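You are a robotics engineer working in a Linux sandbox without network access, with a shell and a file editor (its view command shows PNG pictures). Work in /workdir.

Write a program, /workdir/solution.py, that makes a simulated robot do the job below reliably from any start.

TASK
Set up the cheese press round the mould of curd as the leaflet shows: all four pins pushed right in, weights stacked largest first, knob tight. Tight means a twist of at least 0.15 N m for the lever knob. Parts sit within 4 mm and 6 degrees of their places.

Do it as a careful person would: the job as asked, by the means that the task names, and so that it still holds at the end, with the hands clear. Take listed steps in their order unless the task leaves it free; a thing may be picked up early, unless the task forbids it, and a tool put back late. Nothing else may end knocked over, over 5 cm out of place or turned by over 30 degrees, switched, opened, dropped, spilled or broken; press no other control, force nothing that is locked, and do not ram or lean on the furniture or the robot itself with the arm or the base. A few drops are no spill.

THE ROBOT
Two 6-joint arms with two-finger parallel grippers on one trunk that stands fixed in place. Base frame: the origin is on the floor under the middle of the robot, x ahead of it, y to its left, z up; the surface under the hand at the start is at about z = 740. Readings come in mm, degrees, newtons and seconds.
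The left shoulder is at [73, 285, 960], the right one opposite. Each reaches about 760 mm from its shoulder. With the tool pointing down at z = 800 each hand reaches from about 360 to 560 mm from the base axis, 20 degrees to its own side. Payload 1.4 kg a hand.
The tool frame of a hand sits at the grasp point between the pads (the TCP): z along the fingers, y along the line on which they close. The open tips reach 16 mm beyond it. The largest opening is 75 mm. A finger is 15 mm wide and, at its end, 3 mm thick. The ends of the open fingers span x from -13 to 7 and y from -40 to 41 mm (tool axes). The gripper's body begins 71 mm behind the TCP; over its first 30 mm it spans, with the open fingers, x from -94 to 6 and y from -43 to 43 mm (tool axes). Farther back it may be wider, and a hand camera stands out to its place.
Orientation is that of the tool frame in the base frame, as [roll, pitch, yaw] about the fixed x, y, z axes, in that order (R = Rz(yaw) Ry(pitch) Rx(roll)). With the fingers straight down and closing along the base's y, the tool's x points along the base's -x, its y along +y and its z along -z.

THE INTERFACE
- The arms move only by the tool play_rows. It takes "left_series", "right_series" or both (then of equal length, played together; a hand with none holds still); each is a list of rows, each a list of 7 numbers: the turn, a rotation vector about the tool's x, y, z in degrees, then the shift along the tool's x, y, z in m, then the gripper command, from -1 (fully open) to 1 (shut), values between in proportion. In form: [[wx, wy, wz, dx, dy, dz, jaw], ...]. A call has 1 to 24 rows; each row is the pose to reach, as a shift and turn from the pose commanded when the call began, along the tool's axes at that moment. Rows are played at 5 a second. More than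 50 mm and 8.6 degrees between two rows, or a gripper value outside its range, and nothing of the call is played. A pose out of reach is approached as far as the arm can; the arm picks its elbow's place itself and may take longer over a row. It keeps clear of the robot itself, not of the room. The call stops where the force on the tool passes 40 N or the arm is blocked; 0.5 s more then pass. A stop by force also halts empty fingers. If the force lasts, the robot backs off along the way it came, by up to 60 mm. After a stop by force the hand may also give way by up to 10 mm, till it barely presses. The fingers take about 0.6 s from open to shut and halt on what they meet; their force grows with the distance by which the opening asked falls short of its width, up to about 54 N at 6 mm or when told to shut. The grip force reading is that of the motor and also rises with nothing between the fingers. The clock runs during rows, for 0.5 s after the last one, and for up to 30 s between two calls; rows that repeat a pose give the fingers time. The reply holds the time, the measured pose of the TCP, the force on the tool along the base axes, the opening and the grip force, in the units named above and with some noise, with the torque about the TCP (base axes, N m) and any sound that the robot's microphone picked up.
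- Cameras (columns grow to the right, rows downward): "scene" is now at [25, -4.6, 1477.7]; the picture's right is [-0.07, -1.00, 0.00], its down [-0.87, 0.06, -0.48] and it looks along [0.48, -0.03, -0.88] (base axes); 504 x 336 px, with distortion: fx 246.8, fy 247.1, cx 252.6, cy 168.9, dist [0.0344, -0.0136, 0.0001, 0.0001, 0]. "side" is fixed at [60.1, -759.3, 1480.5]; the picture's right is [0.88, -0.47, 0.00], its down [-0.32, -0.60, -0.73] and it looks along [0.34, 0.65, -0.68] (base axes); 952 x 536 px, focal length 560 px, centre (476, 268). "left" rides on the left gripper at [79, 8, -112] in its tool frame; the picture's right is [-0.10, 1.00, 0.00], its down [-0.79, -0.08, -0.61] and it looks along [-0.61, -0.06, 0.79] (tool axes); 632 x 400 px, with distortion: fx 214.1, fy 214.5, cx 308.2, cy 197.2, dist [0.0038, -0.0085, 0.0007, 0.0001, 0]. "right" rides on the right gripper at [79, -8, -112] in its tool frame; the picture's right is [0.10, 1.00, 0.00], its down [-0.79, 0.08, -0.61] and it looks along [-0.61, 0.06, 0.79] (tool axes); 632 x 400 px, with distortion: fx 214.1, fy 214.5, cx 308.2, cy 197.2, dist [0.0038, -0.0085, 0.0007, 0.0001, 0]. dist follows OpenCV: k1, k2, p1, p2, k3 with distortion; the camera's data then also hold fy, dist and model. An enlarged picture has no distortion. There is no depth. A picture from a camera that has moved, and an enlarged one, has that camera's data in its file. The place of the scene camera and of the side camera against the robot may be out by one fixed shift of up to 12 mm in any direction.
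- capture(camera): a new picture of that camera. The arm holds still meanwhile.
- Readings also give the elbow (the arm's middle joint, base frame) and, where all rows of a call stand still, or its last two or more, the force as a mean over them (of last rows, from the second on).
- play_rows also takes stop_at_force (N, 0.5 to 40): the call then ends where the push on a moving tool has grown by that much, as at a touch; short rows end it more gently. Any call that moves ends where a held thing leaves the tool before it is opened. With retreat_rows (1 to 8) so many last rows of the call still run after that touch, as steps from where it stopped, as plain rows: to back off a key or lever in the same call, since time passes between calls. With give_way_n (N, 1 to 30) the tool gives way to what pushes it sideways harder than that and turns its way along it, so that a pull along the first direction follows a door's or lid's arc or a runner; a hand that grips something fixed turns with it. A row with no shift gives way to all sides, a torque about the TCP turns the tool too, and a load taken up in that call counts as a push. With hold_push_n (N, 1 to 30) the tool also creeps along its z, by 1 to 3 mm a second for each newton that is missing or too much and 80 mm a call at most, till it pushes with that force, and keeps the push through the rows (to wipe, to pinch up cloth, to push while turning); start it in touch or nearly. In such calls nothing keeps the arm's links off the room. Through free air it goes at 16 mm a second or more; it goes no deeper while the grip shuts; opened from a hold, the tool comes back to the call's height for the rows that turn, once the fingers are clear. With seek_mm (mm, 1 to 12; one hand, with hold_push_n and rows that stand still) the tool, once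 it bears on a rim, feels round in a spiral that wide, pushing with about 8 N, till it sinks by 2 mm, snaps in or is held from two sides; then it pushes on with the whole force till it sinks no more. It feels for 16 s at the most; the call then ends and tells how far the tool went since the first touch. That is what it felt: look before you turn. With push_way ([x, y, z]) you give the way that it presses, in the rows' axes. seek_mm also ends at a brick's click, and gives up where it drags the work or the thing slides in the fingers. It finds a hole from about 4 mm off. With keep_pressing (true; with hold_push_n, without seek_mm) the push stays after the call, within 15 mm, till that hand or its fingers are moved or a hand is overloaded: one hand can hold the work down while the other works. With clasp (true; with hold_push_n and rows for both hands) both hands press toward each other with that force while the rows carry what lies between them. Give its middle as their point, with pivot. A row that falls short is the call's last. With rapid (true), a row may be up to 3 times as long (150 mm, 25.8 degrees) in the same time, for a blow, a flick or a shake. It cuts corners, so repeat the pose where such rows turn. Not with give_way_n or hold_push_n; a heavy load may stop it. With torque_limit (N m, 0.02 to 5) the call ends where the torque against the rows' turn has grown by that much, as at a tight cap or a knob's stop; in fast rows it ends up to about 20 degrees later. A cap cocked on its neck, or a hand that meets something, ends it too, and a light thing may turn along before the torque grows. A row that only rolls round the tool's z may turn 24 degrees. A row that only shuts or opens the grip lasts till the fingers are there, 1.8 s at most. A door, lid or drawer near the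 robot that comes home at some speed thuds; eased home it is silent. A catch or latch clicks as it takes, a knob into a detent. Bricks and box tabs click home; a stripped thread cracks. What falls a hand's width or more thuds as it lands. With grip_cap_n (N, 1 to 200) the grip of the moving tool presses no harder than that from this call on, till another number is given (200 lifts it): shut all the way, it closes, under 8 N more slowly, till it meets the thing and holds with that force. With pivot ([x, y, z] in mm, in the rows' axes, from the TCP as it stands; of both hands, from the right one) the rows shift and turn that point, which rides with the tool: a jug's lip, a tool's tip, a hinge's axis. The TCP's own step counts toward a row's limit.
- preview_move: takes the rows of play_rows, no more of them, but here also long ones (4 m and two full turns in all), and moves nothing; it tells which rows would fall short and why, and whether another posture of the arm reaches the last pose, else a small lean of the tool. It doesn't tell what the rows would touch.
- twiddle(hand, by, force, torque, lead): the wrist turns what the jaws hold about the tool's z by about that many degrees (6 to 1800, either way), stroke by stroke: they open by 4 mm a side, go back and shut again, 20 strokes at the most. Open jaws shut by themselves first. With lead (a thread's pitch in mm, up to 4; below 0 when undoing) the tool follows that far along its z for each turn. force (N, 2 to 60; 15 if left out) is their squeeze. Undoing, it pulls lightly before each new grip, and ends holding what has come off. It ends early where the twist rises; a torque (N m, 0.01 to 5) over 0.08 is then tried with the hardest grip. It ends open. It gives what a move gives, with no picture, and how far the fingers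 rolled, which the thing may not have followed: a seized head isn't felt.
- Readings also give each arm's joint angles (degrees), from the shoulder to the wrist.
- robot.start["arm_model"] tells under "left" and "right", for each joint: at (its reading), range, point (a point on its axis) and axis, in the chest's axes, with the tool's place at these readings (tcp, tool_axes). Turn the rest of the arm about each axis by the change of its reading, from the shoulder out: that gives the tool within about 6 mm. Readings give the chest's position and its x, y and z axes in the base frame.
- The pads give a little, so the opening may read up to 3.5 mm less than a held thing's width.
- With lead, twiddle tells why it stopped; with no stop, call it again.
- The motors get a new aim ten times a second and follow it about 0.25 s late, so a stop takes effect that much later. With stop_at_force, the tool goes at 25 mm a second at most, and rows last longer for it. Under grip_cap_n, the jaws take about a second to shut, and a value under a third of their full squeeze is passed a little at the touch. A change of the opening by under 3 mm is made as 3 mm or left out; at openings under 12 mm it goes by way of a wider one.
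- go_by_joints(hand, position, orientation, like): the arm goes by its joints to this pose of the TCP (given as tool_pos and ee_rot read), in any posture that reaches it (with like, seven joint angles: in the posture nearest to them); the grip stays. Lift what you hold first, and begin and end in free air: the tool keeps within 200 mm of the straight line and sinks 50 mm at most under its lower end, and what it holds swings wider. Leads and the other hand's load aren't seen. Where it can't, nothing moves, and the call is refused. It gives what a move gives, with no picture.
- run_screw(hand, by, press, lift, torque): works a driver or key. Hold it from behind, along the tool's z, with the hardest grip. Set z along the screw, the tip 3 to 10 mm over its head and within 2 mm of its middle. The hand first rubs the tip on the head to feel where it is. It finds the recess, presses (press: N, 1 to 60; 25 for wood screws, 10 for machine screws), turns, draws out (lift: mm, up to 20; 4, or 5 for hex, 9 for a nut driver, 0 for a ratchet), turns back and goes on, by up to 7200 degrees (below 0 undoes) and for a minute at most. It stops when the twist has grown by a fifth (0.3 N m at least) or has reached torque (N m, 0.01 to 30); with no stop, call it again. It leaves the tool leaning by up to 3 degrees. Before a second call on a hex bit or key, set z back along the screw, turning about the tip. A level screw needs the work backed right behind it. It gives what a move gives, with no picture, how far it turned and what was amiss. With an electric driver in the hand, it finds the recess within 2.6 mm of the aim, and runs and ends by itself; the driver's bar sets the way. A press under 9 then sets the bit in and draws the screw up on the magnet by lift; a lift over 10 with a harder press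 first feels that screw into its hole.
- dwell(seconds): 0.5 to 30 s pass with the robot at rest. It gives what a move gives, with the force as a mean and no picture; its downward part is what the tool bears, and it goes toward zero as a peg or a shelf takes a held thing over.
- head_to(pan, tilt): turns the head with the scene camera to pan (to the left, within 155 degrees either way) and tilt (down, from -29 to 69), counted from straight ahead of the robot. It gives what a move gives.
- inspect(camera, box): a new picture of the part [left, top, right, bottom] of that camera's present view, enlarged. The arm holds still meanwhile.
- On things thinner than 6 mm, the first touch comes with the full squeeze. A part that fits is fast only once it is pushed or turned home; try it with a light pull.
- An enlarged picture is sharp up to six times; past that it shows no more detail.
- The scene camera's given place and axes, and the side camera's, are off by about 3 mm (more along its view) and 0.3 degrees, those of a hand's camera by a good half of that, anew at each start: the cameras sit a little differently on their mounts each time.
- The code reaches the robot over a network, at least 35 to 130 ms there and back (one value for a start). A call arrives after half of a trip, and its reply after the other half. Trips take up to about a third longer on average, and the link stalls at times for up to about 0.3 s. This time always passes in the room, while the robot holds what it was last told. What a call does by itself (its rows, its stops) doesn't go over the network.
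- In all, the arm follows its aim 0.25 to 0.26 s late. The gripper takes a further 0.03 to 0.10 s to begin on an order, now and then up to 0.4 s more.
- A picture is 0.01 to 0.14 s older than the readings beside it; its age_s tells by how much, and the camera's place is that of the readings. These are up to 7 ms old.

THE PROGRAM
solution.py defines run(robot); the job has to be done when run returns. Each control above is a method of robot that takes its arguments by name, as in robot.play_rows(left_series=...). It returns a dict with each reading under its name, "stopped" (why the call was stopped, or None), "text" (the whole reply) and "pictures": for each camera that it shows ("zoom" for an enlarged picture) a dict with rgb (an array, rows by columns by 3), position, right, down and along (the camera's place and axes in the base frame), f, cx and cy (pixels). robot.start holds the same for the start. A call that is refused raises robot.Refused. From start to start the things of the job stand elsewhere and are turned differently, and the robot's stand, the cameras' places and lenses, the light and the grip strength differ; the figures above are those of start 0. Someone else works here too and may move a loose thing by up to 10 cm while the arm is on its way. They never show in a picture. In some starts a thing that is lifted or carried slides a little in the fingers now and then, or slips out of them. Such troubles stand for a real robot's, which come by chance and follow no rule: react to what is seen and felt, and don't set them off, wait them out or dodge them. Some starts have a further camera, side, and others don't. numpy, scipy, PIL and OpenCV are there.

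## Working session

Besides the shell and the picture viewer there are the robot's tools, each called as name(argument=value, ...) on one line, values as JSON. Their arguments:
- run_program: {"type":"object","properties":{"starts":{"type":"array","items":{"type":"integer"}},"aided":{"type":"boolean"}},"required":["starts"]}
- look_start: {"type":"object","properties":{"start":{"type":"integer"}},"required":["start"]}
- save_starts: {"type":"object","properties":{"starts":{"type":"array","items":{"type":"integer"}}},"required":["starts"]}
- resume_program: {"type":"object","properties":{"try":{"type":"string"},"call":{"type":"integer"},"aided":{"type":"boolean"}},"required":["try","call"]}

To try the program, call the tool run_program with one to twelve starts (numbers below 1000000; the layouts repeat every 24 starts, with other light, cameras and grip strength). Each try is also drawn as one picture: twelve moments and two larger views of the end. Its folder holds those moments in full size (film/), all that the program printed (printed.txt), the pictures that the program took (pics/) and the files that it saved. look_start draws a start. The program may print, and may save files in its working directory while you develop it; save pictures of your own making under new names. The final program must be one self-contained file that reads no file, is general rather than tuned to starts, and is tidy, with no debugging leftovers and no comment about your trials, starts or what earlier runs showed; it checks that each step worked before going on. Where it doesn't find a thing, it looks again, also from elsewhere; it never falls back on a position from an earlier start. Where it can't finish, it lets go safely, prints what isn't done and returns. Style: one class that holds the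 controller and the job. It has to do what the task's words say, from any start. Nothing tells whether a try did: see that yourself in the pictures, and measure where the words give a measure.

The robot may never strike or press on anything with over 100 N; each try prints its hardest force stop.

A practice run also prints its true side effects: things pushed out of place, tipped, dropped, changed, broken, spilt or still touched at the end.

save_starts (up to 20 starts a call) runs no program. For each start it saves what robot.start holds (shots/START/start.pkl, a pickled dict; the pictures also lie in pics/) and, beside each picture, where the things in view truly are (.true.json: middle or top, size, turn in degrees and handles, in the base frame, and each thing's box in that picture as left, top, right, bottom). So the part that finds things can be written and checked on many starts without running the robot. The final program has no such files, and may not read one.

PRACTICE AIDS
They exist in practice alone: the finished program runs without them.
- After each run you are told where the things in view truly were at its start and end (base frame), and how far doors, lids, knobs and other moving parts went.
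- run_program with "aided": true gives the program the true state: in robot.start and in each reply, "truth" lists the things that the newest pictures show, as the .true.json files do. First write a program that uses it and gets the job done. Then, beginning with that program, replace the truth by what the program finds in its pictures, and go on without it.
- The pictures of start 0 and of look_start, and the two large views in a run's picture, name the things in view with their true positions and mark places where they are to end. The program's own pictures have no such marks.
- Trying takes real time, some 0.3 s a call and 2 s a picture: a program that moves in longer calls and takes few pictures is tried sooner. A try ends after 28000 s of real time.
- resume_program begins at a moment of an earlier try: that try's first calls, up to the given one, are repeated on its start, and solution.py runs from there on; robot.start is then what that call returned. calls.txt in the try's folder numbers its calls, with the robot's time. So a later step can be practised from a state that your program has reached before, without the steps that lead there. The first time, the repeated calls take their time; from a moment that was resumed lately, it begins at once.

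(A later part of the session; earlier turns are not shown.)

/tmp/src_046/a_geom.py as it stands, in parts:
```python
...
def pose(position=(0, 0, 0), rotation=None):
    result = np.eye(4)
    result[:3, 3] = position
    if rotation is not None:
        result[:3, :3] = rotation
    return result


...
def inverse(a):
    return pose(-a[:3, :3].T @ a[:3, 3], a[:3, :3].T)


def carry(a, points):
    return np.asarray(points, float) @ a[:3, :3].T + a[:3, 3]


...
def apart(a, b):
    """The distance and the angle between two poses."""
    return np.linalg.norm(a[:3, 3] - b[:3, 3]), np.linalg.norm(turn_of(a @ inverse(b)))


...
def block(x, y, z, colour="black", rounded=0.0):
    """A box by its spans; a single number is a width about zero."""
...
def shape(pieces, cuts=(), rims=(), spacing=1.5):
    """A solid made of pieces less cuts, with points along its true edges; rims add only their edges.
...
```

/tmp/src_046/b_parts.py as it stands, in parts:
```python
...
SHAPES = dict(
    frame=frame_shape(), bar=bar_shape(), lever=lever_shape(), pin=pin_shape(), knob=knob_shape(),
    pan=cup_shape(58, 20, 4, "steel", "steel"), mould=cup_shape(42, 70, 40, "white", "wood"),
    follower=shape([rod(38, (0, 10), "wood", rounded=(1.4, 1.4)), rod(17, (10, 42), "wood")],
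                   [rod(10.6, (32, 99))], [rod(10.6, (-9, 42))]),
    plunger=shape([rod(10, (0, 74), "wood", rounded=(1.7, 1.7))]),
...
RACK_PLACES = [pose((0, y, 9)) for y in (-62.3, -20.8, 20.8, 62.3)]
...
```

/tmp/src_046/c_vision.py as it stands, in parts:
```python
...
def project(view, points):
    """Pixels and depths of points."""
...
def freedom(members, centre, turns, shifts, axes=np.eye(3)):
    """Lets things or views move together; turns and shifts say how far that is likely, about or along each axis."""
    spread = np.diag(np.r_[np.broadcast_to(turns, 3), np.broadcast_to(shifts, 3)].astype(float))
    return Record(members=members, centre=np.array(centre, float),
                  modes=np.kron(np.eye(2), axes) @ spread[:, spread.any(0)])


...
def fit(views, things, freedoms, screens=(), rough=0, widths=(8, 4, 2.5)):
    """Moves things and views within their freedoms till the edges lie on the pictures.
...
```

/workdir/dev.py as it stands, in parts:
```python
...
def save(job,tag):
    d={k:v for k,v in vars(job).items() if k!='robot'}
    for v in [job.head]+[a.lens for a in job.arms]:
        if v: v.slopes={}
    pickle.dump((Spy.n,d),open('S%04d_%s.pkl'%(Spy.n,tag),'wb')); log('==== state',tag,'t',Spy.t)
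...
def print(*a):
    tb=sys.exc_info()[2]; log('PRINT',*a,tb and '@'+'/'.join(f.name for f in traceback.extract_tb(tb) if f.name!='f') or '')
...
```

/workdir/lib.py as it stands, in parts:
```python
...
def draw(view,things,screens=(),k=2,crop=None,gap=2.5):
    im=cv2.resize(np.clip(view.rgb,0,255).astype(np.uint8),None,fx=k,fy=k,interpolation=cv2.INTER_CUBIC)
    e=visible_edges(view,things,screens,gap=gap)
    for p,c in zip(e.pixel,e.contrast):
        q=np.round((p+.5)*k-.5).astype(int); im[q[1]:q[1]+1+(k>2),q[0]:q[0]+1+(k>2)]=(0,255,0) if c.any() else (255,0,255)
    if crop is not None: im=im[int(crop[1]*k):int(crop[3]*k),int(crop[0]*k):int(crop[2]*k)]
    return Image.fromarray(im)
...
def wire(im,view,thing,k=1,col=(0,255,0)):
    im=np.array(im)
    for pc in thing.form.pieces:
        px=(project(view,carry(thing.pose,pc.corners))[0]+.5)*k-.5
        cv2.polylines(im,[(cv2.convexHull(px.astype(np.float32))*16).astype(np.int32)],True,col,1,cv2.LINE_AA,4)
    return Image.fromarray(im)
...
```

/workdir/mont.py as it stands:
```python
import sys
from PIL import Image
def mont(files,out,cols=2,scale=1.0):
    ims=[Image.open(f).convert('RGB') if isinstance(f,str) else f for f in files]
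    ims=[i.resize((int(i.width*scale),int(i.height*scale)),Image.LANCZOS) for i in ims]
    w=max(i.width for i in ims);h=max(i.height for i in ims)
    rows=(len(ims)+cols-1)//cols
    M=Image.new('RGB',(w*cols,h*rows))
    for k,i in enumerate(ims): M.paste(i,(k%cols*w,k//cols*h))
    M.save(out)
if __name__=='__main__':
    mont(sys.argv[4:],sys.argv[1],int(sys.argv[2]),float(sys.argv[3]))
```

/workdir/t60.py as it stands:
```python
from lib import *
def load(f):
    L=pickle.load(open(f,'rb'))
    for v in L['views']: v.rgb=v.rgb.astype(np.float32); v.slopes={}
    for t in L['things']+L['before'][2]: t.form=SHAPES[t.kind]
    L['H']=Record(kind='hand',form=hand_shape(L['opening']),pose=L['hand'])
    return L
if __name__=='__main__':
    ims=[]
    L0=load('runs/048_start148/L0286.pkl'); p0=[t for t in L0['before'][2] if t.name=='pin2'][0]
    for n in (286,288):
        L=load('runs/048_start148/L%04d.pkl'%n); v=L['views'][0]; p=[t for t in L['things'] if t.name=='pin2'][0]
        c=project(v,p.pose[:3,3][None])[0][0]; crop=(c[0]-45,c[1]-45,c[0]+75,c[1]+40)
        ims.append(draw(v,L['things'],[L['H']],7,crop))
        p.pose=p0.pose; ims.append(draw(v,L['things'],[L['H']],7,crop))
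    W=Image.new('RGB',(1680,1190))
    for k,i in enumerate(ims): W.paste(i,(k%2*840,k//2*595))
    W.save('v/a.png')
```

```bash
cd /workdir && cat lib.py | head -40; export OMP_NUM_THREADS=1; python t61.py; grep -n "pin2\|pin3" runs/048_start148/log.txt | head -20 | cut -c1-220
```

```text
import glob,pickle,sys,os,json
for _f in ('a_geom','b_parts','c_vision','d_arm','e_plan','f_search'): exec(open('/workdir/src/%s.py'%_f).read())
from PIL import Image
from mont import mont
np.set_printoptions(precision=2,suppress=True,linewidth=200)
def draw(view,things,screens=(),k=2,crop=None,gap=2.5):
    im=cv2.resize(np.clip(view.rgb,0,255).astype(np.uint8),None,fx=k,fy=k,interpolation=cv2.INTER_CUBIC)
    e=visible_edges(view,things,screens,gap=gap)
    for p,c in zip(e.pixel,e.contrast):
        q=np.round((p+.5)*k-.5).astype(int); im[q[1]:q[1]+1+(k>2),q[0]:q[0]+1+(k>2)]=(0,255,0) if c.any() else (255,0,255)
    if crop is not None: im=im[int(crop[1]*k):int(crop[3]*k),int(crop[0]*k):int(crop[2]*k)]
    return Image.fromarray(im)
NAMES={'press frame':'frame','whey pan':'pan','cheese mould':'mould','follower disc':'follower','guide bar':'bar','plunger rod':'plunger','press lever':'lever','steel pin':'pin','black weight':'black','red weight':'red','green weight':'green','yellow weight':'yellow','lever knob':'knob'}
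def truth(s):
    T={}
    for f in sorted(glob.glob(f'/workdir/shots/{s%24}/pics/*.true.json')):
        for t in json.load(open(f))['things']: T[(t['name'],tuple(t['centre']))]=t
    return list(T.values())
def true_things(T):
    out=[]
    for t in T:
        n=NAMES[t['name']];c=np.array(t['centre'])
        out.append(Record(name=n,kind=n,form=SHAPES[n],pose=upright(c,t['yaw']+90) if n=='pin' else upright([c[0],c[1],740],t['yaw'])))
    pins=[t for t in out if t.name=='pin']
    if len(pins)==4: out.append(Record(name='rack',kind='rack',form=SHAPES['rack'],pose=pose(np.mean([p.pose[:3,3] for p in pins],0)*[1,1,0]+Z*740,pins[0].pose[:3,:3])))
    return out
def read_pose(r,h): return pose(r[h+'_tool_pos'],Rotation.from_euler('xyz',r[h+'_ee_rot'],degrees=True).as_matrix())
def wire(im,view,thing,k=1,col=(0,255,0)):
    im=np.array(im)
    for pc in thing.form.pieces:
        px=(project(view,carry(thing.pose,pc.corners))[0]+.5)*k-.5
        cv2.polylines(im,[(cv2.convexHull(px.astype(np.float32))*16).astype(np.int32)],True,col,1,cv2.LINE_AA,4)
    return Image.fromarray(im)
def ray(v,px):
    f=(np.array(px,float)-v.middle)/v.focal
    g=f.copy()
    for _ in range(5):
        s=g@g; g=f/(1+v.bend[0]*s+v.bend[1]*s*s)
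    return unit(v.pose[:3,:3]@np.r_[g,1])
def onplane(v,px,z=740):
043_start120 263 pin2 table [-2.3 -1.8] [0.32, 0.35] [-5.8 -1.   2.3]
043_start121 173 pin0 table [-3.4 -1.1] [0.47, 0.59] [-0.2 -0.6 -0. ]
043_start121 216 pin1 table [-0.6  0.1] [0.47, 0.49] [-3.3 -0.3  2.8]
043_start121 365 pin2 table [-4.2 -1.9] [0.65, 0.59] [ 0.5 -0.   0.5]
043_start122 180 pin0 table [-6.3 -1.4] [0.56, 0.62] [-0.1 -0.6  0.1]
043_start123 381 pin2 table [-3.7  0.1] [0.48, 0.5] [0.6 0.1 0.4]
043_start126 193 pin0 table [-2.5 -2.7] [0.54, 0.48] [-1.1  0.5  4. ]
043_start126 381 pin3 table [-2.  -2.1] [0.38, 0.43] [-0.2  0.1  0.2]
043_start127 136 pin0 racked [-5.  -4.2 -0.6] [0.42, 0.42, 0.46] [-1.2 -0.  -0.7]
043_start127 154 pin0 table [-2.6 -0.3] [0.4, 0.34] [-3.3 -1.5  5.3]
043_start127 200 pin1 table [-3.7 -0.2] [0.49, 0.4] [ 0.  -0.9 -0.1]
043_start127 339 pin2 table [-0.2 -0.1] [0.41, 0.4] [-3.1 -1.7  5.6]
046_start132 190 pin1 racked [-0.8 -9.2] [0.6, 0.37] [0.3 0.  0.2]
046_start132 206 pin1 table [-4.3 -0.1] [0.37, 0.44] [-0.8 -0.5 -0.3]
046_start132 320 pin2 table [-2.4 -1.6] [0.42, 0.42] [-0.7 -0.  -0.4]
046_start132 351 pin3 racked [7.3 2.9] [0.28, 0.45] [0.1 0.5 0. ]
046_start132 373 pin3 table [ 0.4 -7.5] [0.41, 0.39] [-0.4 -0.6 -0. ]
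046_start133 158 pin0 table [-4.  -1.7] [0.45, 0.59] [-0.4 -0.1  0. ]
046_start133 321 pin2 table [-4.1  0.1] [0.54, 0.7] [ 0.3 -0.2  0.3]
046_start133 365 pin3 table [-3.8 -0.5] [0.41, 0.41] [-0.7  1.5 -0.3]
046_start136 182 pin0 table [-3.7 -1.4] [0.53, 0.62] [0.7 0.1 0.6]
046_start138 332 pin2 table [-5.3 -0.1] [0.47, 0.55] [-0.4 -0.9 -0. ]
048_start144 175 pin0 table [-5.   0.4] [0.48, 0.49] [-0.4  1.7 -0.1]
048_start145 174 pin0 table [-3.2 -2. ] [0.63, 0.52] [ 0.2 -0.2  0.2]
048_start145 339 pin2 table [-1.9 -2.9] [0.52, 0.57] [-3.2 -1.   4. ]
048_start146 247 pin0 racked [-0.3 -0.1] [0.58, 0.64] [-4.1 -0.1  0.4]
048_start146 333 pin1 table [-3.8  0.2] [0.39, 0.42] [ 0.8 -0.8  0.9]
048_start146 414 pin2 racked [8.1 0.2] [0.61, 0.61] [-0.7  0.3 -0.1]
048_start147 207 pin1 table [-2.2 -1. ] [0.48, 0.55] [-3.7  1.5  3.8]
048_start147 291 pin2 racked [-0.8 -2.7] [0.58, 0.47] [ 0.2  0.7 -0.1]
048_start148 156 pin0 table [-3.4 -0.4] [0.45, 0.64] [-0.5 -0.4  0. ]
048_start148 286 pin2 racked [4.1 8.1] [0.3, 0.39] [9.4 0.3 1.9]
048_start149 156 pin0 table [-5.3  0.1] [0.49, 0.44] [ 0.  -0.2  0.3]
048_start149 278 pin2 racked [-0.8 -0.3] [0.46, 0.42] [-3.6  0.   2.3]
048_start150 174 pin0 table [-1.8 -4. ] [0.58, 0.66] [ 0.1 -0.3  0.2]
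048_start150 337 pin2 table [-1.4 -0.1] [0.51, 0.38] [-7.9 -0.8 -5. ]
048_start150 388 pin3 table [-3.  -3.5] [0.54, 0.32] [-0.8 -0.3 -0.5]
048_start151 179 pin0 table [-3.9  0.3] [0.45, 0.37] [ 0.1 -0.2  0.1]
048_start153 161 pin0 table [-2.8 -1. ] [0.38, 0.49] [-0.3 -0.4 -0. ]
048_start153 206 pin1 table [-2.6 -0.3] [0.52, 0.56] [-3.6 -2.   0.9]
048_start153 289 pin2 racked [-0.2 -4.6] [0.43, 0.37] [-6.5 -0.8  1.9]
048_start153 306 pin2 table [-3.7 -1. ] [0.39, 0.4] [-0.3 -0.3 -0. ]
048_start154 351 pin3 table [-1.9 -0.2] [0.43, 0.52] [-3.5  0.3 -1. ]
048_start164 224 pin1 racked [-0.5 -0.5] [0.49, 0.45] [-3.1 -0.4  2.5]
048_start164 239 pin1 table [-4.4 -1.8] [0.36, 0.4] [-4.2 -0.2  1.9]
1 135 [ 1.   -0.56 -0.24  0.47  0.49] [0.   2.19 1.25 0.07 0.08] [  1.   -10.01  -6.5    0.28   0.29]
0 117 [ 0.   -2.3  -0.51  0.47  0.49] [0.   2.01 1.33 0.08 0.09] [ 0.   -7.73 -7.9   0.29  0.31]
168:[284 952] ==== state pin2 t 578.5
170:[286 958] look r hand [-0.6  1.5 -0.1] [ 0.7 -0.1 -0. ] focus [4.1 0.3 0. ] [ 0.   0.  -0.8] fram:387/0.70 pin2:74/0.30
171:[288 962] look r hand [0.5 1.  0.1] [ 0.2 -0.1  0.1] focus [ 8.1 -1.4  0. ] [ 0.   0.  -0.8] fram:302/0.79 pin2:81/0.39
172:[291 969] gripped pin2 right opening 15.8 width 16 cost 2.9 tilt 15 q [ -9.  25. 116.  27.   2.  -7.]
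173:[293 974] look r hand [1.4 1.4 1.6] [ 0.5 -0.3 -0. ] held [9.4 0.3 1.9] [-0.1 -0.2 -0.5] fram:436/0.71 pin2:90/0.31
175:[295 983] look r hand [ 1.7  0.9 -0.7] [ 0.2 -0.3 -0.1] held [-0.3 -0.7  5.4] [0.2 0.3 0.6] fram:366/0.57 pin2:86/0.49
178:[306 1024] look l hand [ 0.3  1.8 -3. ] [ 0.5 -0.1 -0.1] focus [-0.2 -2.4  0. ] [ -0.    0.  -11.2] fram:413/0.64 pin2:75/0.44
179:[308 1028] look l hand [ 1.9  0.8 -2.1] [ 0.  -0.1  0.1] focus [ 0.2 -3.2  0. ] [ 0.   0.  -0.1] fram:294/0.67 pin2:73/0.35
182:[318 1058] look l hand [ 2.   0.3 -5.5] [ 0.3 -0.3 -0.2] focus [ 1.8 -6.8  0. ] [-0.   0.  -2.6] fram:329/0.54 pin2:75/0.53
183:[320 1063] look l hand [-0.4  0.5  1.6] [-0.   0.   0.2] focus [ -0.2 -11.4   0. ] [ 0.  -0.   1.7] fram:256/0.66 pin2:70/0.52
186:[330 1093] look l hand [ 1.3  0.5 -3.6] [ 0.3 -0.2 -0. ] focus [-4.8  0.8  0. ] [-0.  -0.  -6.3] fram:273/0.61 pin2:78/0.31
187:[332 1098] look l hand [-0.6  0.9  0.4] [ 0.2 -0.   0.2] focus [6.2 4.6 0. ] [-0.  -0.   7.8] fram:182/0.72 pin2:73/0.22
188:[334 1102] look l hand [-0.1 -0.1  0. ] [-0.  -0.1  0. ] focus [-1.4 -0.2  0. ] [-0.  -0.   8.4] fram:208/0.68 pin2:286/0.32
191:[344 1128] FIND pin2 [ 301.6 -258.5  746.6]
197:[354 1147] FOUND pin2 [ 283.  -220.2  746.6] [ 0.  -0.1  1. ] TRUE [([304.0, -163.0, 746.0], 86), ([291.0, -218.0, 746.0], 86), ([463.0, -161.0, 897.0], 91), ([543.0, -11.0, 897.0], 91)]
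199:[354 1148] FIND pin2 [ 283.  -220.2  746.6]
204:[362 1161] FOUND pin2 [ 283.  -220.1  746.6] [ 0.  -0.1  1. ] TRUE [([304.0, -163.0, 746.0], 86), ([291.0, -218.0, 746.0], 86), ([463.0, -161.0, 897.0], 91), ([543.0, -11.0, 897.0], 91)]
206:[362 1161] FIND pin2 [ 283.  -220.1  746.6]
211:[370 1174] FOUND pin2 [ 296.  -165.2  746.6] [ 0.  -0.1  1. ] TRUE [([304.0, -163.0, 746.0], 86), ([291.0, -218.0, 746.0], 86), ([463.0, -161.0, 897.0], 91), ([543.0, -11.0, 897.0], 91)]
213:[370 1174] FIND pin2 [ 296.  -165.2  746.6]
```

```bash
cd /workdir && export OMP_NUM_THREADS=1; python t60.py
```

```text
(no output)
```

View /workdir/v/a.png

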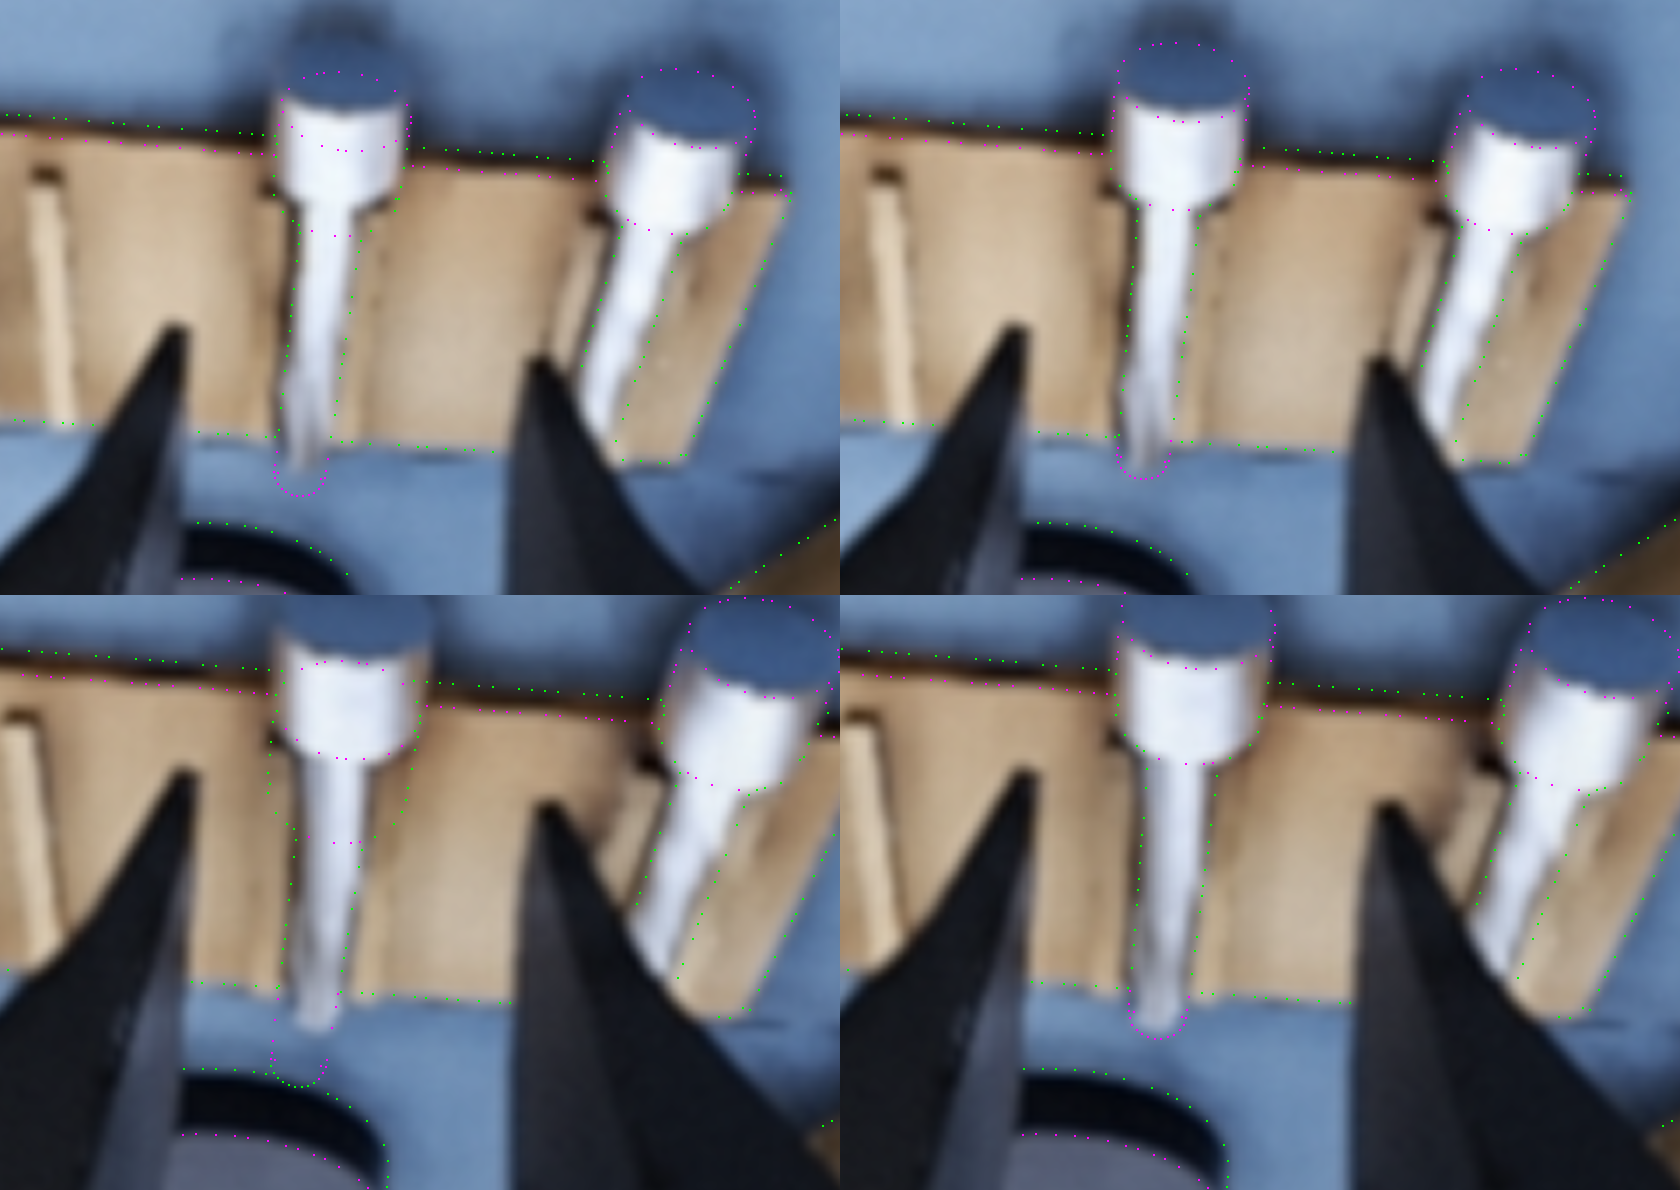

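```bash
cd /workdir && export OMP_NUM_THREADS=1; cat > t62.py <<'E'
from t60 import *
C=[a.split(':') for a in sys.argv[1:]]
ims=[]
for d,name,*ns in C:
    d=glob.glob('runs/%s_start%s'%tuple(d.split('.')))[0]
    L0=load(d+'/L%04d.pkl'%int(ns[0])); p0=[t for t in L0['before'][2] if t.name==name][0]
    for n in ns:
        L=load(d+'/L%04d.pkl'%int(n)); v=L['views'][0]; p=[t for t in L['things'] if t.name==name][0]
        c=project(v,carry(p.pose,[(-12,0,0)]))[0][0]; crop=(c[0]-50,c[1]-42,c[0]+50,c[1]+42)
        ims.append(draw(v,L['things'],[L['H']],4,crop))
W=Image.new('RGB',(1600,336*((len(ims)+3)//4)))
for k,i in enumerate(ims): W.paste(i,(k%4*400,k//4*336))
W.save('v/a.png')
E
python t62.py 043.127:pin0:136:138 046.132:pin1:190:192 046.132:pin3:351:353 048.146:pin2:414:416 048.153:pin2:289:291 048.147:pin2:291:293 046.132:pin3:373:375 048.150:pin2:337:339 2>&1 | tail -3; ls runs/043_start127/L013* runs/046_start132/L019*
```

```text
    L=pickle.load(open(f,'rb'))
                  ~~~~^^^^^^^^
FileNotFoundError: [Errno 2] No such file or directory: 'runs/046_start132/L0353.pkl'
runs/043_start127/L0132.jpg
runs/043_start127/L0132.pkl
runs/043_start127/L0136.jpg
runs/043_start127/L0136.pkl
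runs/043_start127/L0138.jpg
runs/043_start127/L0138.pkl
runs/046_start132/L0190.jpg
runs/046_start132/L0190.pkl
runs/046_start132/L0192.jpg
runs/046_start132/L0192.pkl
runs/046_start132/L0197.jpg
runs/046_start132/L0197.pkl
runs/046_start132/L0199.jpg
runs/046_start132/L0199.pkl
```

View /workdir/v/a.png

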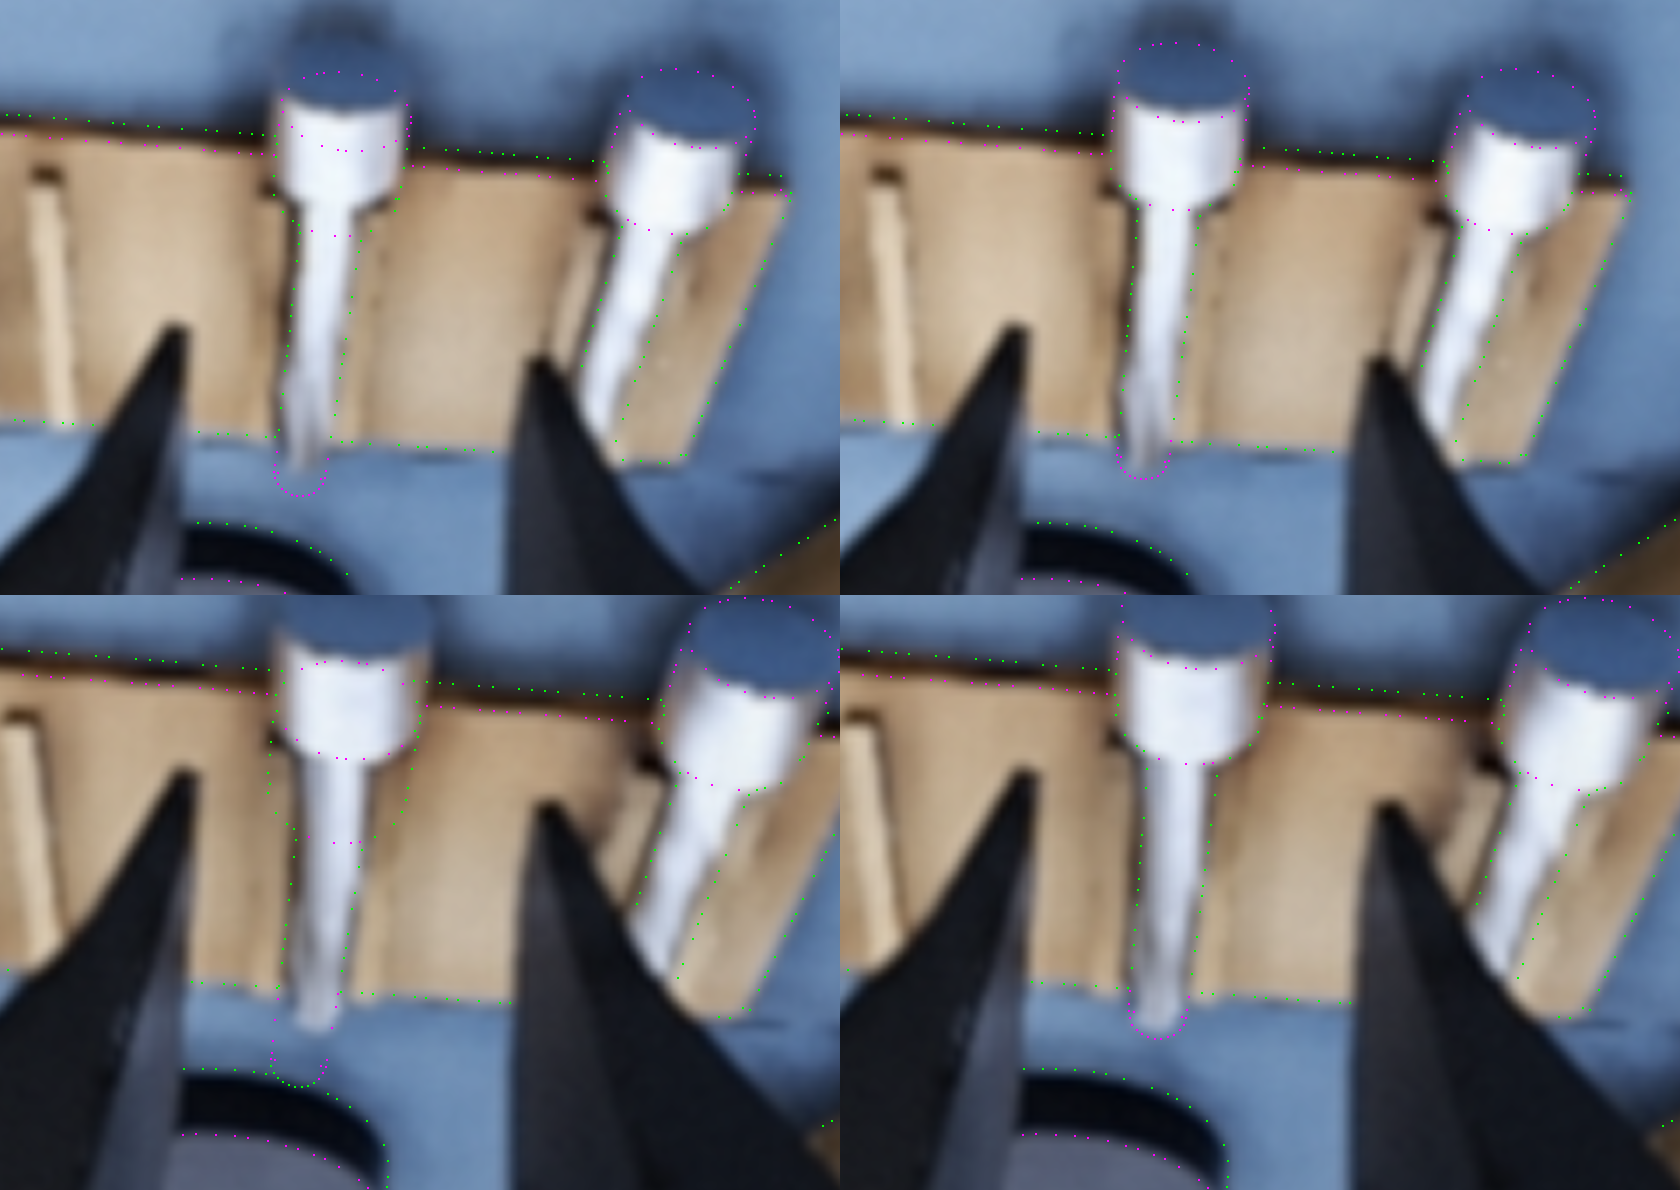

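```bash
cd /workdir && export OMP_NUM_THREADS=1; cat > t62.py <<'E'
from t60 import *
cases=pickle.load(open('/tmp/pins.pkl','rb'))
ims=[]
for a in sys.argv[1:]:
    r,s,n=a.split('.')
    d,cur,h,side=[c for c in cases if c[0].endswith(r+'_start'+s) and c[1][0][0]==int(n)][0]; name=cur[0][1]
    for n in (cur[0][0],cur[-1][0]):
        L=load(d+'/L%04d.pkl'%int(n)); v=L['views'][0]; p=[t for t in L['things'] if t.name==name][0]
        c=project(v,carry(p.pose,[(-12,0,0)]))[0][0]; crop=(c[0]-50,c[1]-42,c[0]+50,c[1]+42)
        ims.append(draw(v,L['things'],[L['H']],4,crop))
W=Image.new('RGB',(1600,336*((len(ims)+3)//4)))
for k,i in enumerate(ims): W.paste(i,(k%4*400,k//4*336))
W.save('v/a.png')
E
python t62.py 043.127.136 046.132.190 046.132.351 048.146.414 048.153.289 048.147.291 046.132.373 048.150.337 2>&1 | tail -3
```

```text
(no output)
```

View /workdir/v/a.png

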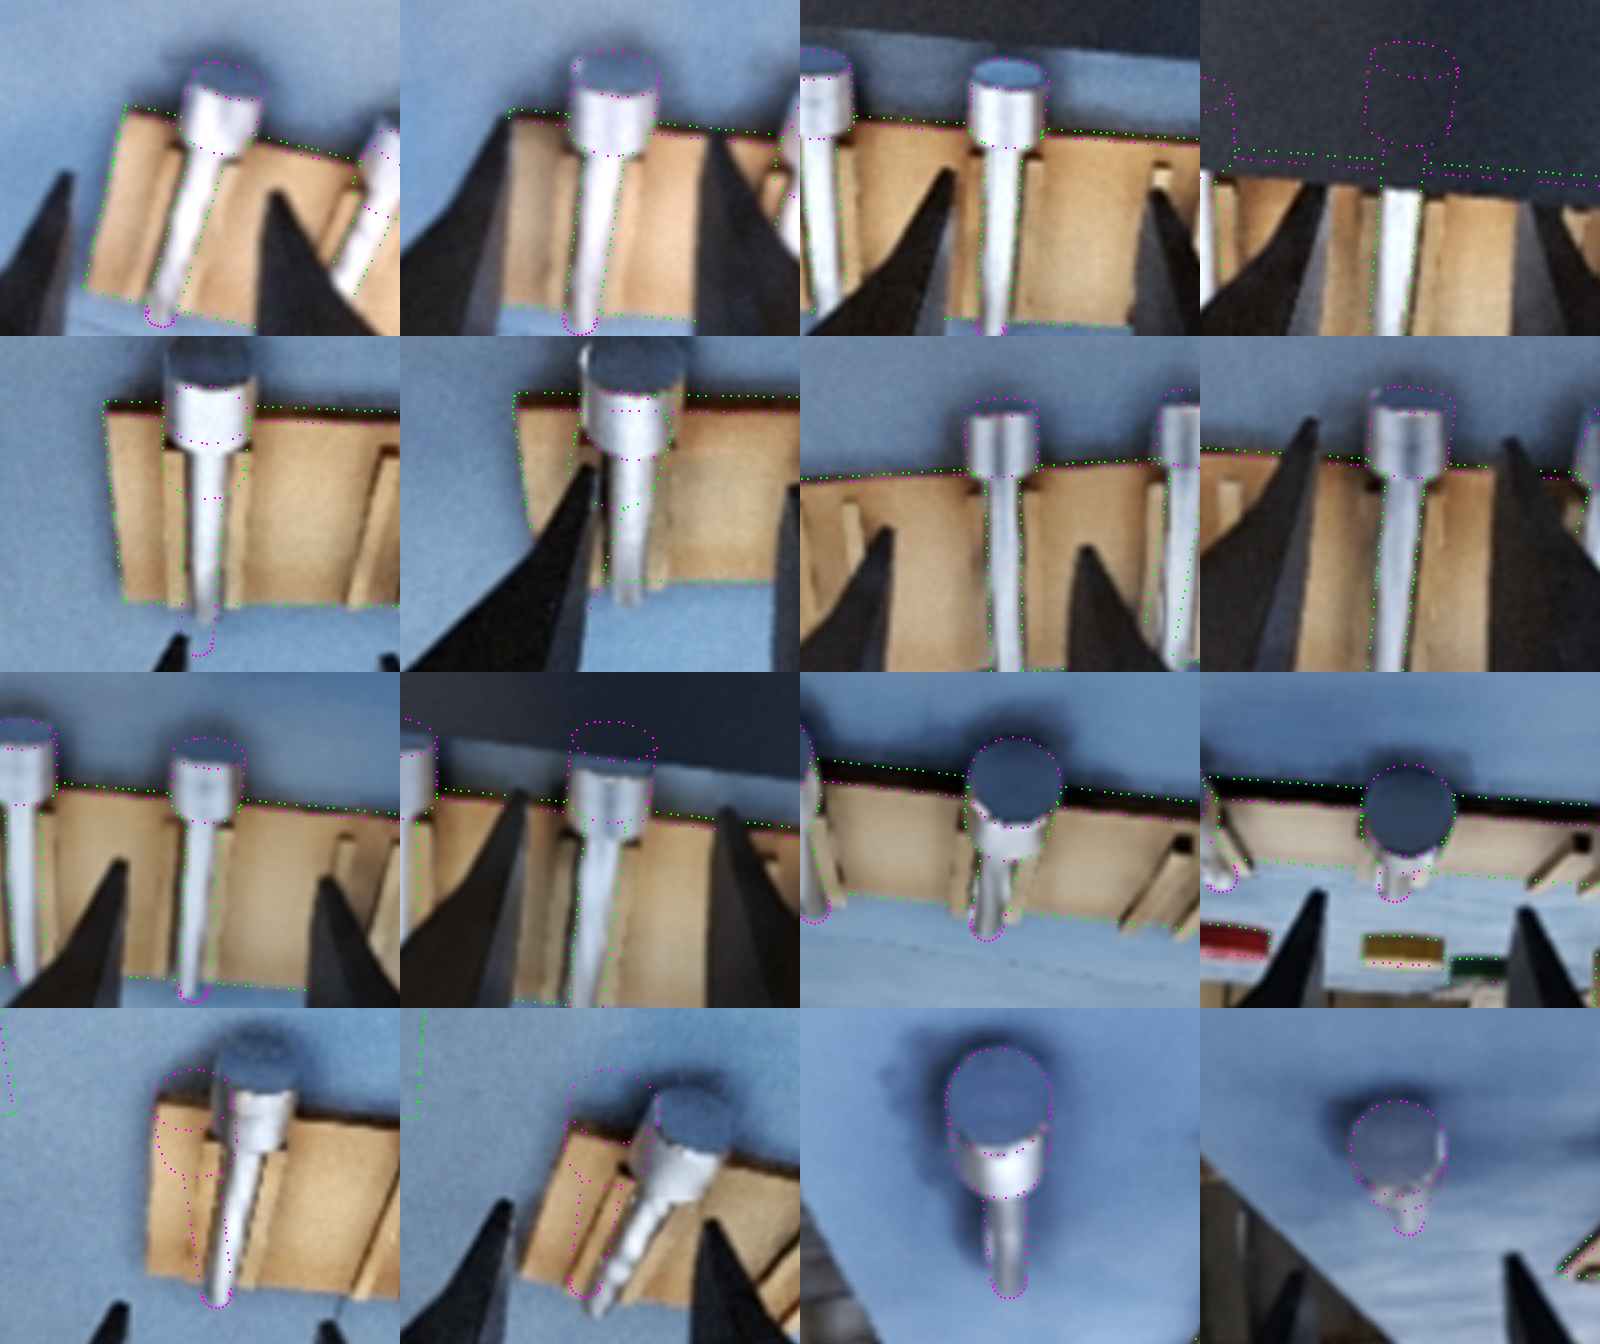

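```bash
cd /workdir && export OMP_NUM_THREADS=1; cat > t63.py <<'E'
from t60 import *
ims=[]
for f in ('runs/046_start132/L0190.pkl','runs/046_start132/L0192.pkl','runs/048_start153/L0291.pkl'):
    L=load(f); v=L['views'][0]; print(v.pose[:3,3],L['hand'][:3,3],L['hand'][:3,2])
    im=draw(v,L['things'],[L['H']],1)
    im=wire(im,v,Record(form=shape([block((100,173),(v.pose[1,3]-60,v.pose[1,3]+60),(780,853))],spacing=500),pose=pose()),1,(255,0,0))
    ims.append(im)
W=Image.new('RGB',(632*3,400))
for k,i in enumerate(ims): W.paste(i,(k*632,0))
W.save('v/a.png')
E
python t63.py
```

```text
[ 138.51 -393.76  919.8 ] [ 216.33 -381.58  807.46] [ 0.    0.03 -1.  ]
[ 139.84 -396.19  894.81] [ 218.54 -385.59  782.99] [ 0.01  0.01 -1.  ]
[ 139.98 -414.6   892.75] [ 220.89 -400.44  781.15] [-0.    0.01 -1.  ]
```

View /workdir/v/a.png

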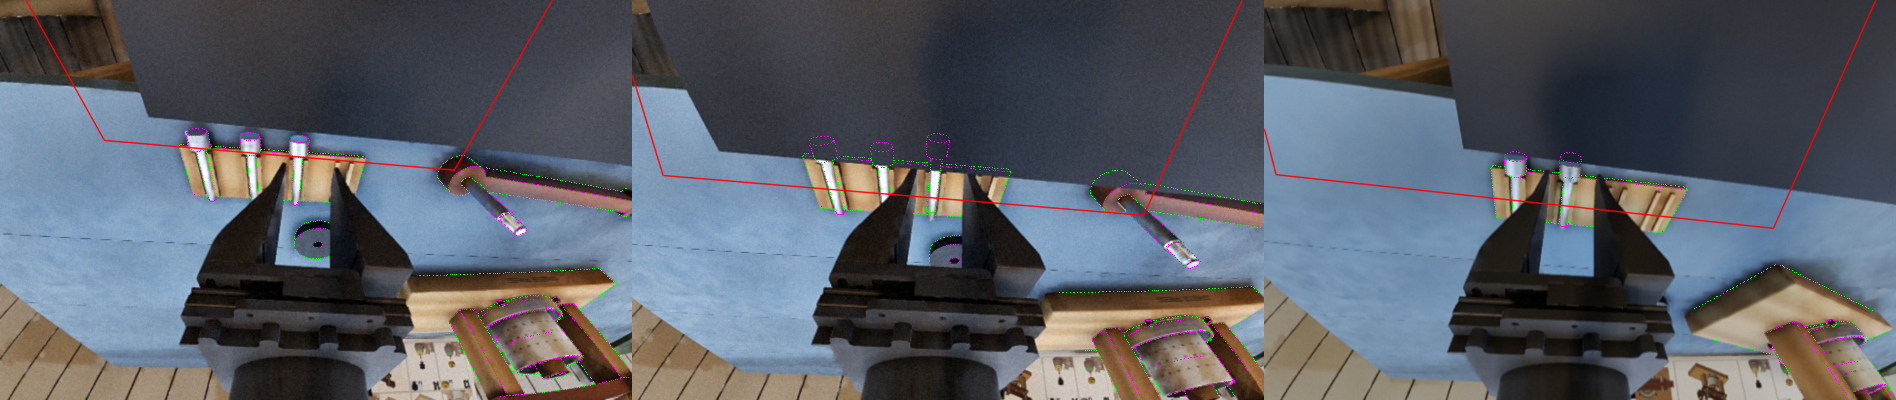

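```bash
cd /workdir && export OMP_NUM_THREADS=1; cp -r src /tmp/src_048; cat > t64.py <<'E'
from t60 import *
cases=pickle.load(open('/tmp/pins.pkl','rb'))
ROB=Record(kind='robot',form=SHAPES['robot'],pose=pose((-10,0,-10)))
rows=[];ab=[];ims=[]
for d,cur,h,side in cases:
    name=cur[0][1]
    for n in (cur[0][0],cur[-1][0]):
        L=load(d+'/L%04d.pkl'%n); T=L['before'][2]; p=[t for t in T if t.name==name][0]
        if p.pose[2,3]<748: break
        v=L['views'][0]; rack=[t for t in T if t.kind=='rack'][0]
        pins=[t for t in T if t.kind=='pin' and abs(t.pose[2,3]-749)<0.5]
        for t in pins: t.pose=min([rack.pose@pl for pl in RACK_PLACES],key=lambda q:apart(q,t.pose)[0])
        body=[rack,*pins]; H=L['H']; back=L['before'][0]@inverse(H.pose); H.pose=back@H.pose; v.pose=back@v.pose
        rest=[t for t in T if not any(t is b for b in body)]; p0=inverse(H.pose)@p.pose
        fr=[freedom([v,H],H.pose[:3,3],0.6,2),freedom(body,p.pose[:3,3],(0,0,3.4),(3,3,0))]+[freedom([t],t.pose[:3,3],(0,0,.4),(.8,.8,0)) for t in rest]
        fit([v],T,fr,[H,ROB],2,(6,4,2.5))
        old=[t for t in L['things'] if t.name==name][0]
        dd=carry(inverse(inverse(H.pose)@p.pose)@inverse(L['hand'])@old.pose,(-31,0,0))+(31,0,0)
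        rows.append((p.support,rack.support,p.seen,rack.seen,*dd))
        if p.support<0.27 or abs(dd[0])>2.5 or rack.support<0.35:
            print(d[5:],n,name,np.array(rows[-1]))
            c=project(v,carry(p.pose,[(-12,0,0)]))[0][0]; ims.append(draw(v,T,[H,ROB],3,(c[0]-50,c[1]-42,c[0]+50,c[1]+42)))
        k=int(name[3])
        if k:
            empty=[rack.pose@pl for pl in RACK_PLACES if min(apart(rack.pose@pl,t.pose)[0] for t in pins)>20]
            if empty:
                g=Record(kind='pin',form=p.form,pose=min(empty,key=lambda q:apart(q,p.pose)[0])); fit([v],[g],[freedom([g],g.pose[:3,3],0,.3)],[H,ROB,*T],0,(2.5,)); ab.append(g.support)
rows=np.array(rows); print(len(rows)); print(np.percentile(rows,[0,2,10,50,90,100],axis=0)); print('absent',np.percentile(ab,[0,10,50,90,100]))
ims=ims[:24]; W=Image.new('RGB',(1800,252*((len(ims)+5)//6)))
for k,i in enumerate(ims): W.paste(i,(k%6*300,k//6*252))
W.save('v/a.png')
E
time python t64.py
```

```text
043_start123 188 pin1 [  0.2    0.75  75.   161.    -1.84   0.24   0.01]
043_start123 365 pin2 [  0.24   0.88  88.   175.    -1.16   0.04  -0.53]
043_start124 263 pin2 [  0.26   0.89  78.   174.    -1.05  -0.37  -0.48]
043_start125 320 pin3 [  0.23   0.93  77.   206.    -1.66  -0.14  -0.25]
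043_start126 221 pin1 [  0.24   0.86  74.   152.    -1.45   0.93  -0.25]
043_start126 223 pin1 [  0.23   0.81  84.   154.    -1.29   0.2   -0.14]
043_start126 317 pin2 [  0.26   0.84  85.   174.    -0.91   0.23  -0.58]
043_start127 182 pin1 [  0.19   0.85  79.   150.    -1.09  -0.07   0.05]
043_start127 301 pin2 [  0.26   0.85  90.   172.    -1.05   0.08   0.13]
043_start128 250 pin1 [  0.2    0.86  74.   134.    -0.67   0.14  -0.35]
043_start130 215 pin1 [  0.06   0.29  78.   145.     6.56  15.05   2.17]
043_start130 217 pin1 [  0.19   0.79  91.   164.     0.31   0.62   0.58]
046_start132 192 pin1 [  0.17   0.41  86.   139.   -16.19  -1.32  -0.09]
046_start132 305 pin2 [  0.18   0.44  90.   156.    -1.72  -1.55  -0.81]
046_start132 351 pin3 [  0.17   0.77  94.   165.     9.65  -0.95   0.21]
046_start132 355 pin3 [  0.36   0.76  94.   161.    11.8   -1.39   1.21]
046_start133 352 pin3 [  0.26   0.92  87.   195.    -1.31   0.92  -0.39]
046_start134 225 pin1 [  0.26   0.89  77.   148.    -1.32   0.58  -0.09]
046_start134 227 pin1 [  0.24   0.8   84.   144.    -1.08   0.73  -0.12]
046_start134 357 pin2 [  0.2    0.91  78.   176.    -1.66  -0.42  -0.26]
046_start135 238 pin1 [  0.26   0.79  74.   156.    -1.72  -0.42   0.01]
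046_start135 338 pin2 [  0.26   0.86  77.   172.    -1.48   0.07  -0.28]
046_start135 388 pin3 [  0.2    0.89  76.   184.    -1.34  -0.23  -0.57]
046_start135 390 pin3 [  0.25   0.84  81.   173.    -1.28  -0.94  -0.14]
046_start136 291 pin2 [  0.19   0.8   84.   177.    -1.6    0.13  -0.35]
046_start136 336 pin3 [  0.21   0.87  78.   194.    -1.85  -1.02  -0.42]
046_start136 338 pin3 [  0.27   0.74  77.   186.    -0.64  -0.25  -0.43]
046_start137 337 pin3 [  0.18   0.92  84.   172.    -1.79  -0.42  -0.2 ]
046_start138 315 pin2 [  0.27   0.91  78.   173.    -1.15  -0.88  -0.21]
046_start139 139 pin0 [  0.25   0.73  78.   139.     0.33  -0.55  -1.02]
046_start139 280 pin2 [  0.24   0.91  78.   171.    -0.96   0.14  -0.24]
046_start139 331 pin3 [  0.25   0.88  86.   189.    -0.69   0.12  -0.26]
046_start141 155 pin0 [  0.23   0.81  82.   137.    -0.68  -0.21  -0.24]
046_start141 307 pin2 [  0.27   0.91  81.   179.    -0.43   0.47  -0.51]
046_start141 354 pin3 [  0.23   0.93  78.   207.    -1.7    1.42  -0.12]
046_start143 196 pin1 [  0.26   0.81  88.   142.    -1.1    0.4   -0.2 ]
046_start143 346 pin3 [  0.26   0.91  90.   190.    -1.34  -0.3   -0.2 ]
048_start145 324 pin2 [  0.19   0.88  87.   152.    -1.04  -0.02  -0.16]
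048_start146 318 pin1 [  0.17   0.85  75.   142.    -1.41   0.56  -0.56]
048_start146 320 pin1 [  0.25   0.81  85.   141.    -1.08  -0.36  -0.15]
048_start146 463 pin3 [  0.23   0.9   74.   169.    -3.21   1.14  -0.22]
048_start146 465 pin3 [  0.21   0.93  87.   202.    -3.93   0.02  -0.14]
048_start147 293 pin2 [  0.3    0.8   59.   179.    -3.16   0.18  -0.27]
048_start148 138 pin0 [  0.24   0.77  76.   134.    -0.56   0.33  -0.5 ]
048_start148 140 pin0 [  0.21   0.72  82.   126.    -1.56  -0.32  -0.17]
048_start148 187 pin1 [  0.21   0.74  81.   155.    -0.44  -0.08  -0.52]
048_start148 286 pin2 [  0.39   0.89  77.   175.     4.09   1.    -0.74]
048_start148 288 pin2 [  0.33   0.85  89.   190.    11.96   0.59  -0.26]
048_start149 183 pin1 [  0.25   0.85  77.   152.    -1.33   0.76  -0.24]
048_start149 185 pin1 [  0.21   0.8   85.   151.    -1.28   0.34  -0.05]
048_start149 278 pin2 [  0.26   0.91  80.   172.    -0.93  -0.09  -0.1 ]
048_start149 280 pin2 [  0.25   0.88  84.   170.    -1.25  -0.86   0.06]
048_start150 205 pin1 [  0.23   0.86  76.   145.    -1.31   0.22  -0.17]
048_start150 207 pin1 [  0.26   0.77  84.   145.    -1.19   0.43  -0.06]
048_start150 320 pin2 [  0.25   0.91  76.   165.    -1.31  -0.01  -0.27]
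048_start150 322 pin2 [  0.17   0.78  83.   165.    -0.65   0.35  -0.65]
048_start152 319 pin3 [  0.27   0.85  75.   160.    -0.35   0.26  -0.89]
048_start153 291 pin2 [  0.32   0.88  87.   153.    -4.9   -0.49   0.35]
048_start154 282 pin2 [  0.4    0.71  80.   155.    -3.19  -1.12   4.16]
048_start164 226 pin1 [  0.25   0.78  82.   153.    -1.81  -0.48  -0.14]
048_start164 317 pin2 [  0.22   0.78  80.   167.    -1.68   0.08   0.09]
270
[[  0.06   0.29  57.    61.   -16.19  -1.55  -2.43]
 [  0.18   0.6   74.   103.76  -2.86  -1.05  -1.09]
 [  0.24   0.71  75.   125.8   -1.66  -0.53  -0.63]
 [  0.35   0.85  81.   154.    -0.94   0.06  -0.19]
 [  0.47   0.92  88.   194.    -0.36   0.7    0.12]
 [  0.62   0.94  94.   212.    11.96  15.05   4.16]]
absent [0.   0.   0.05 0.13 0.23]
real	1m36.512s
user	1m34.004s
sys	0m6.085s
```

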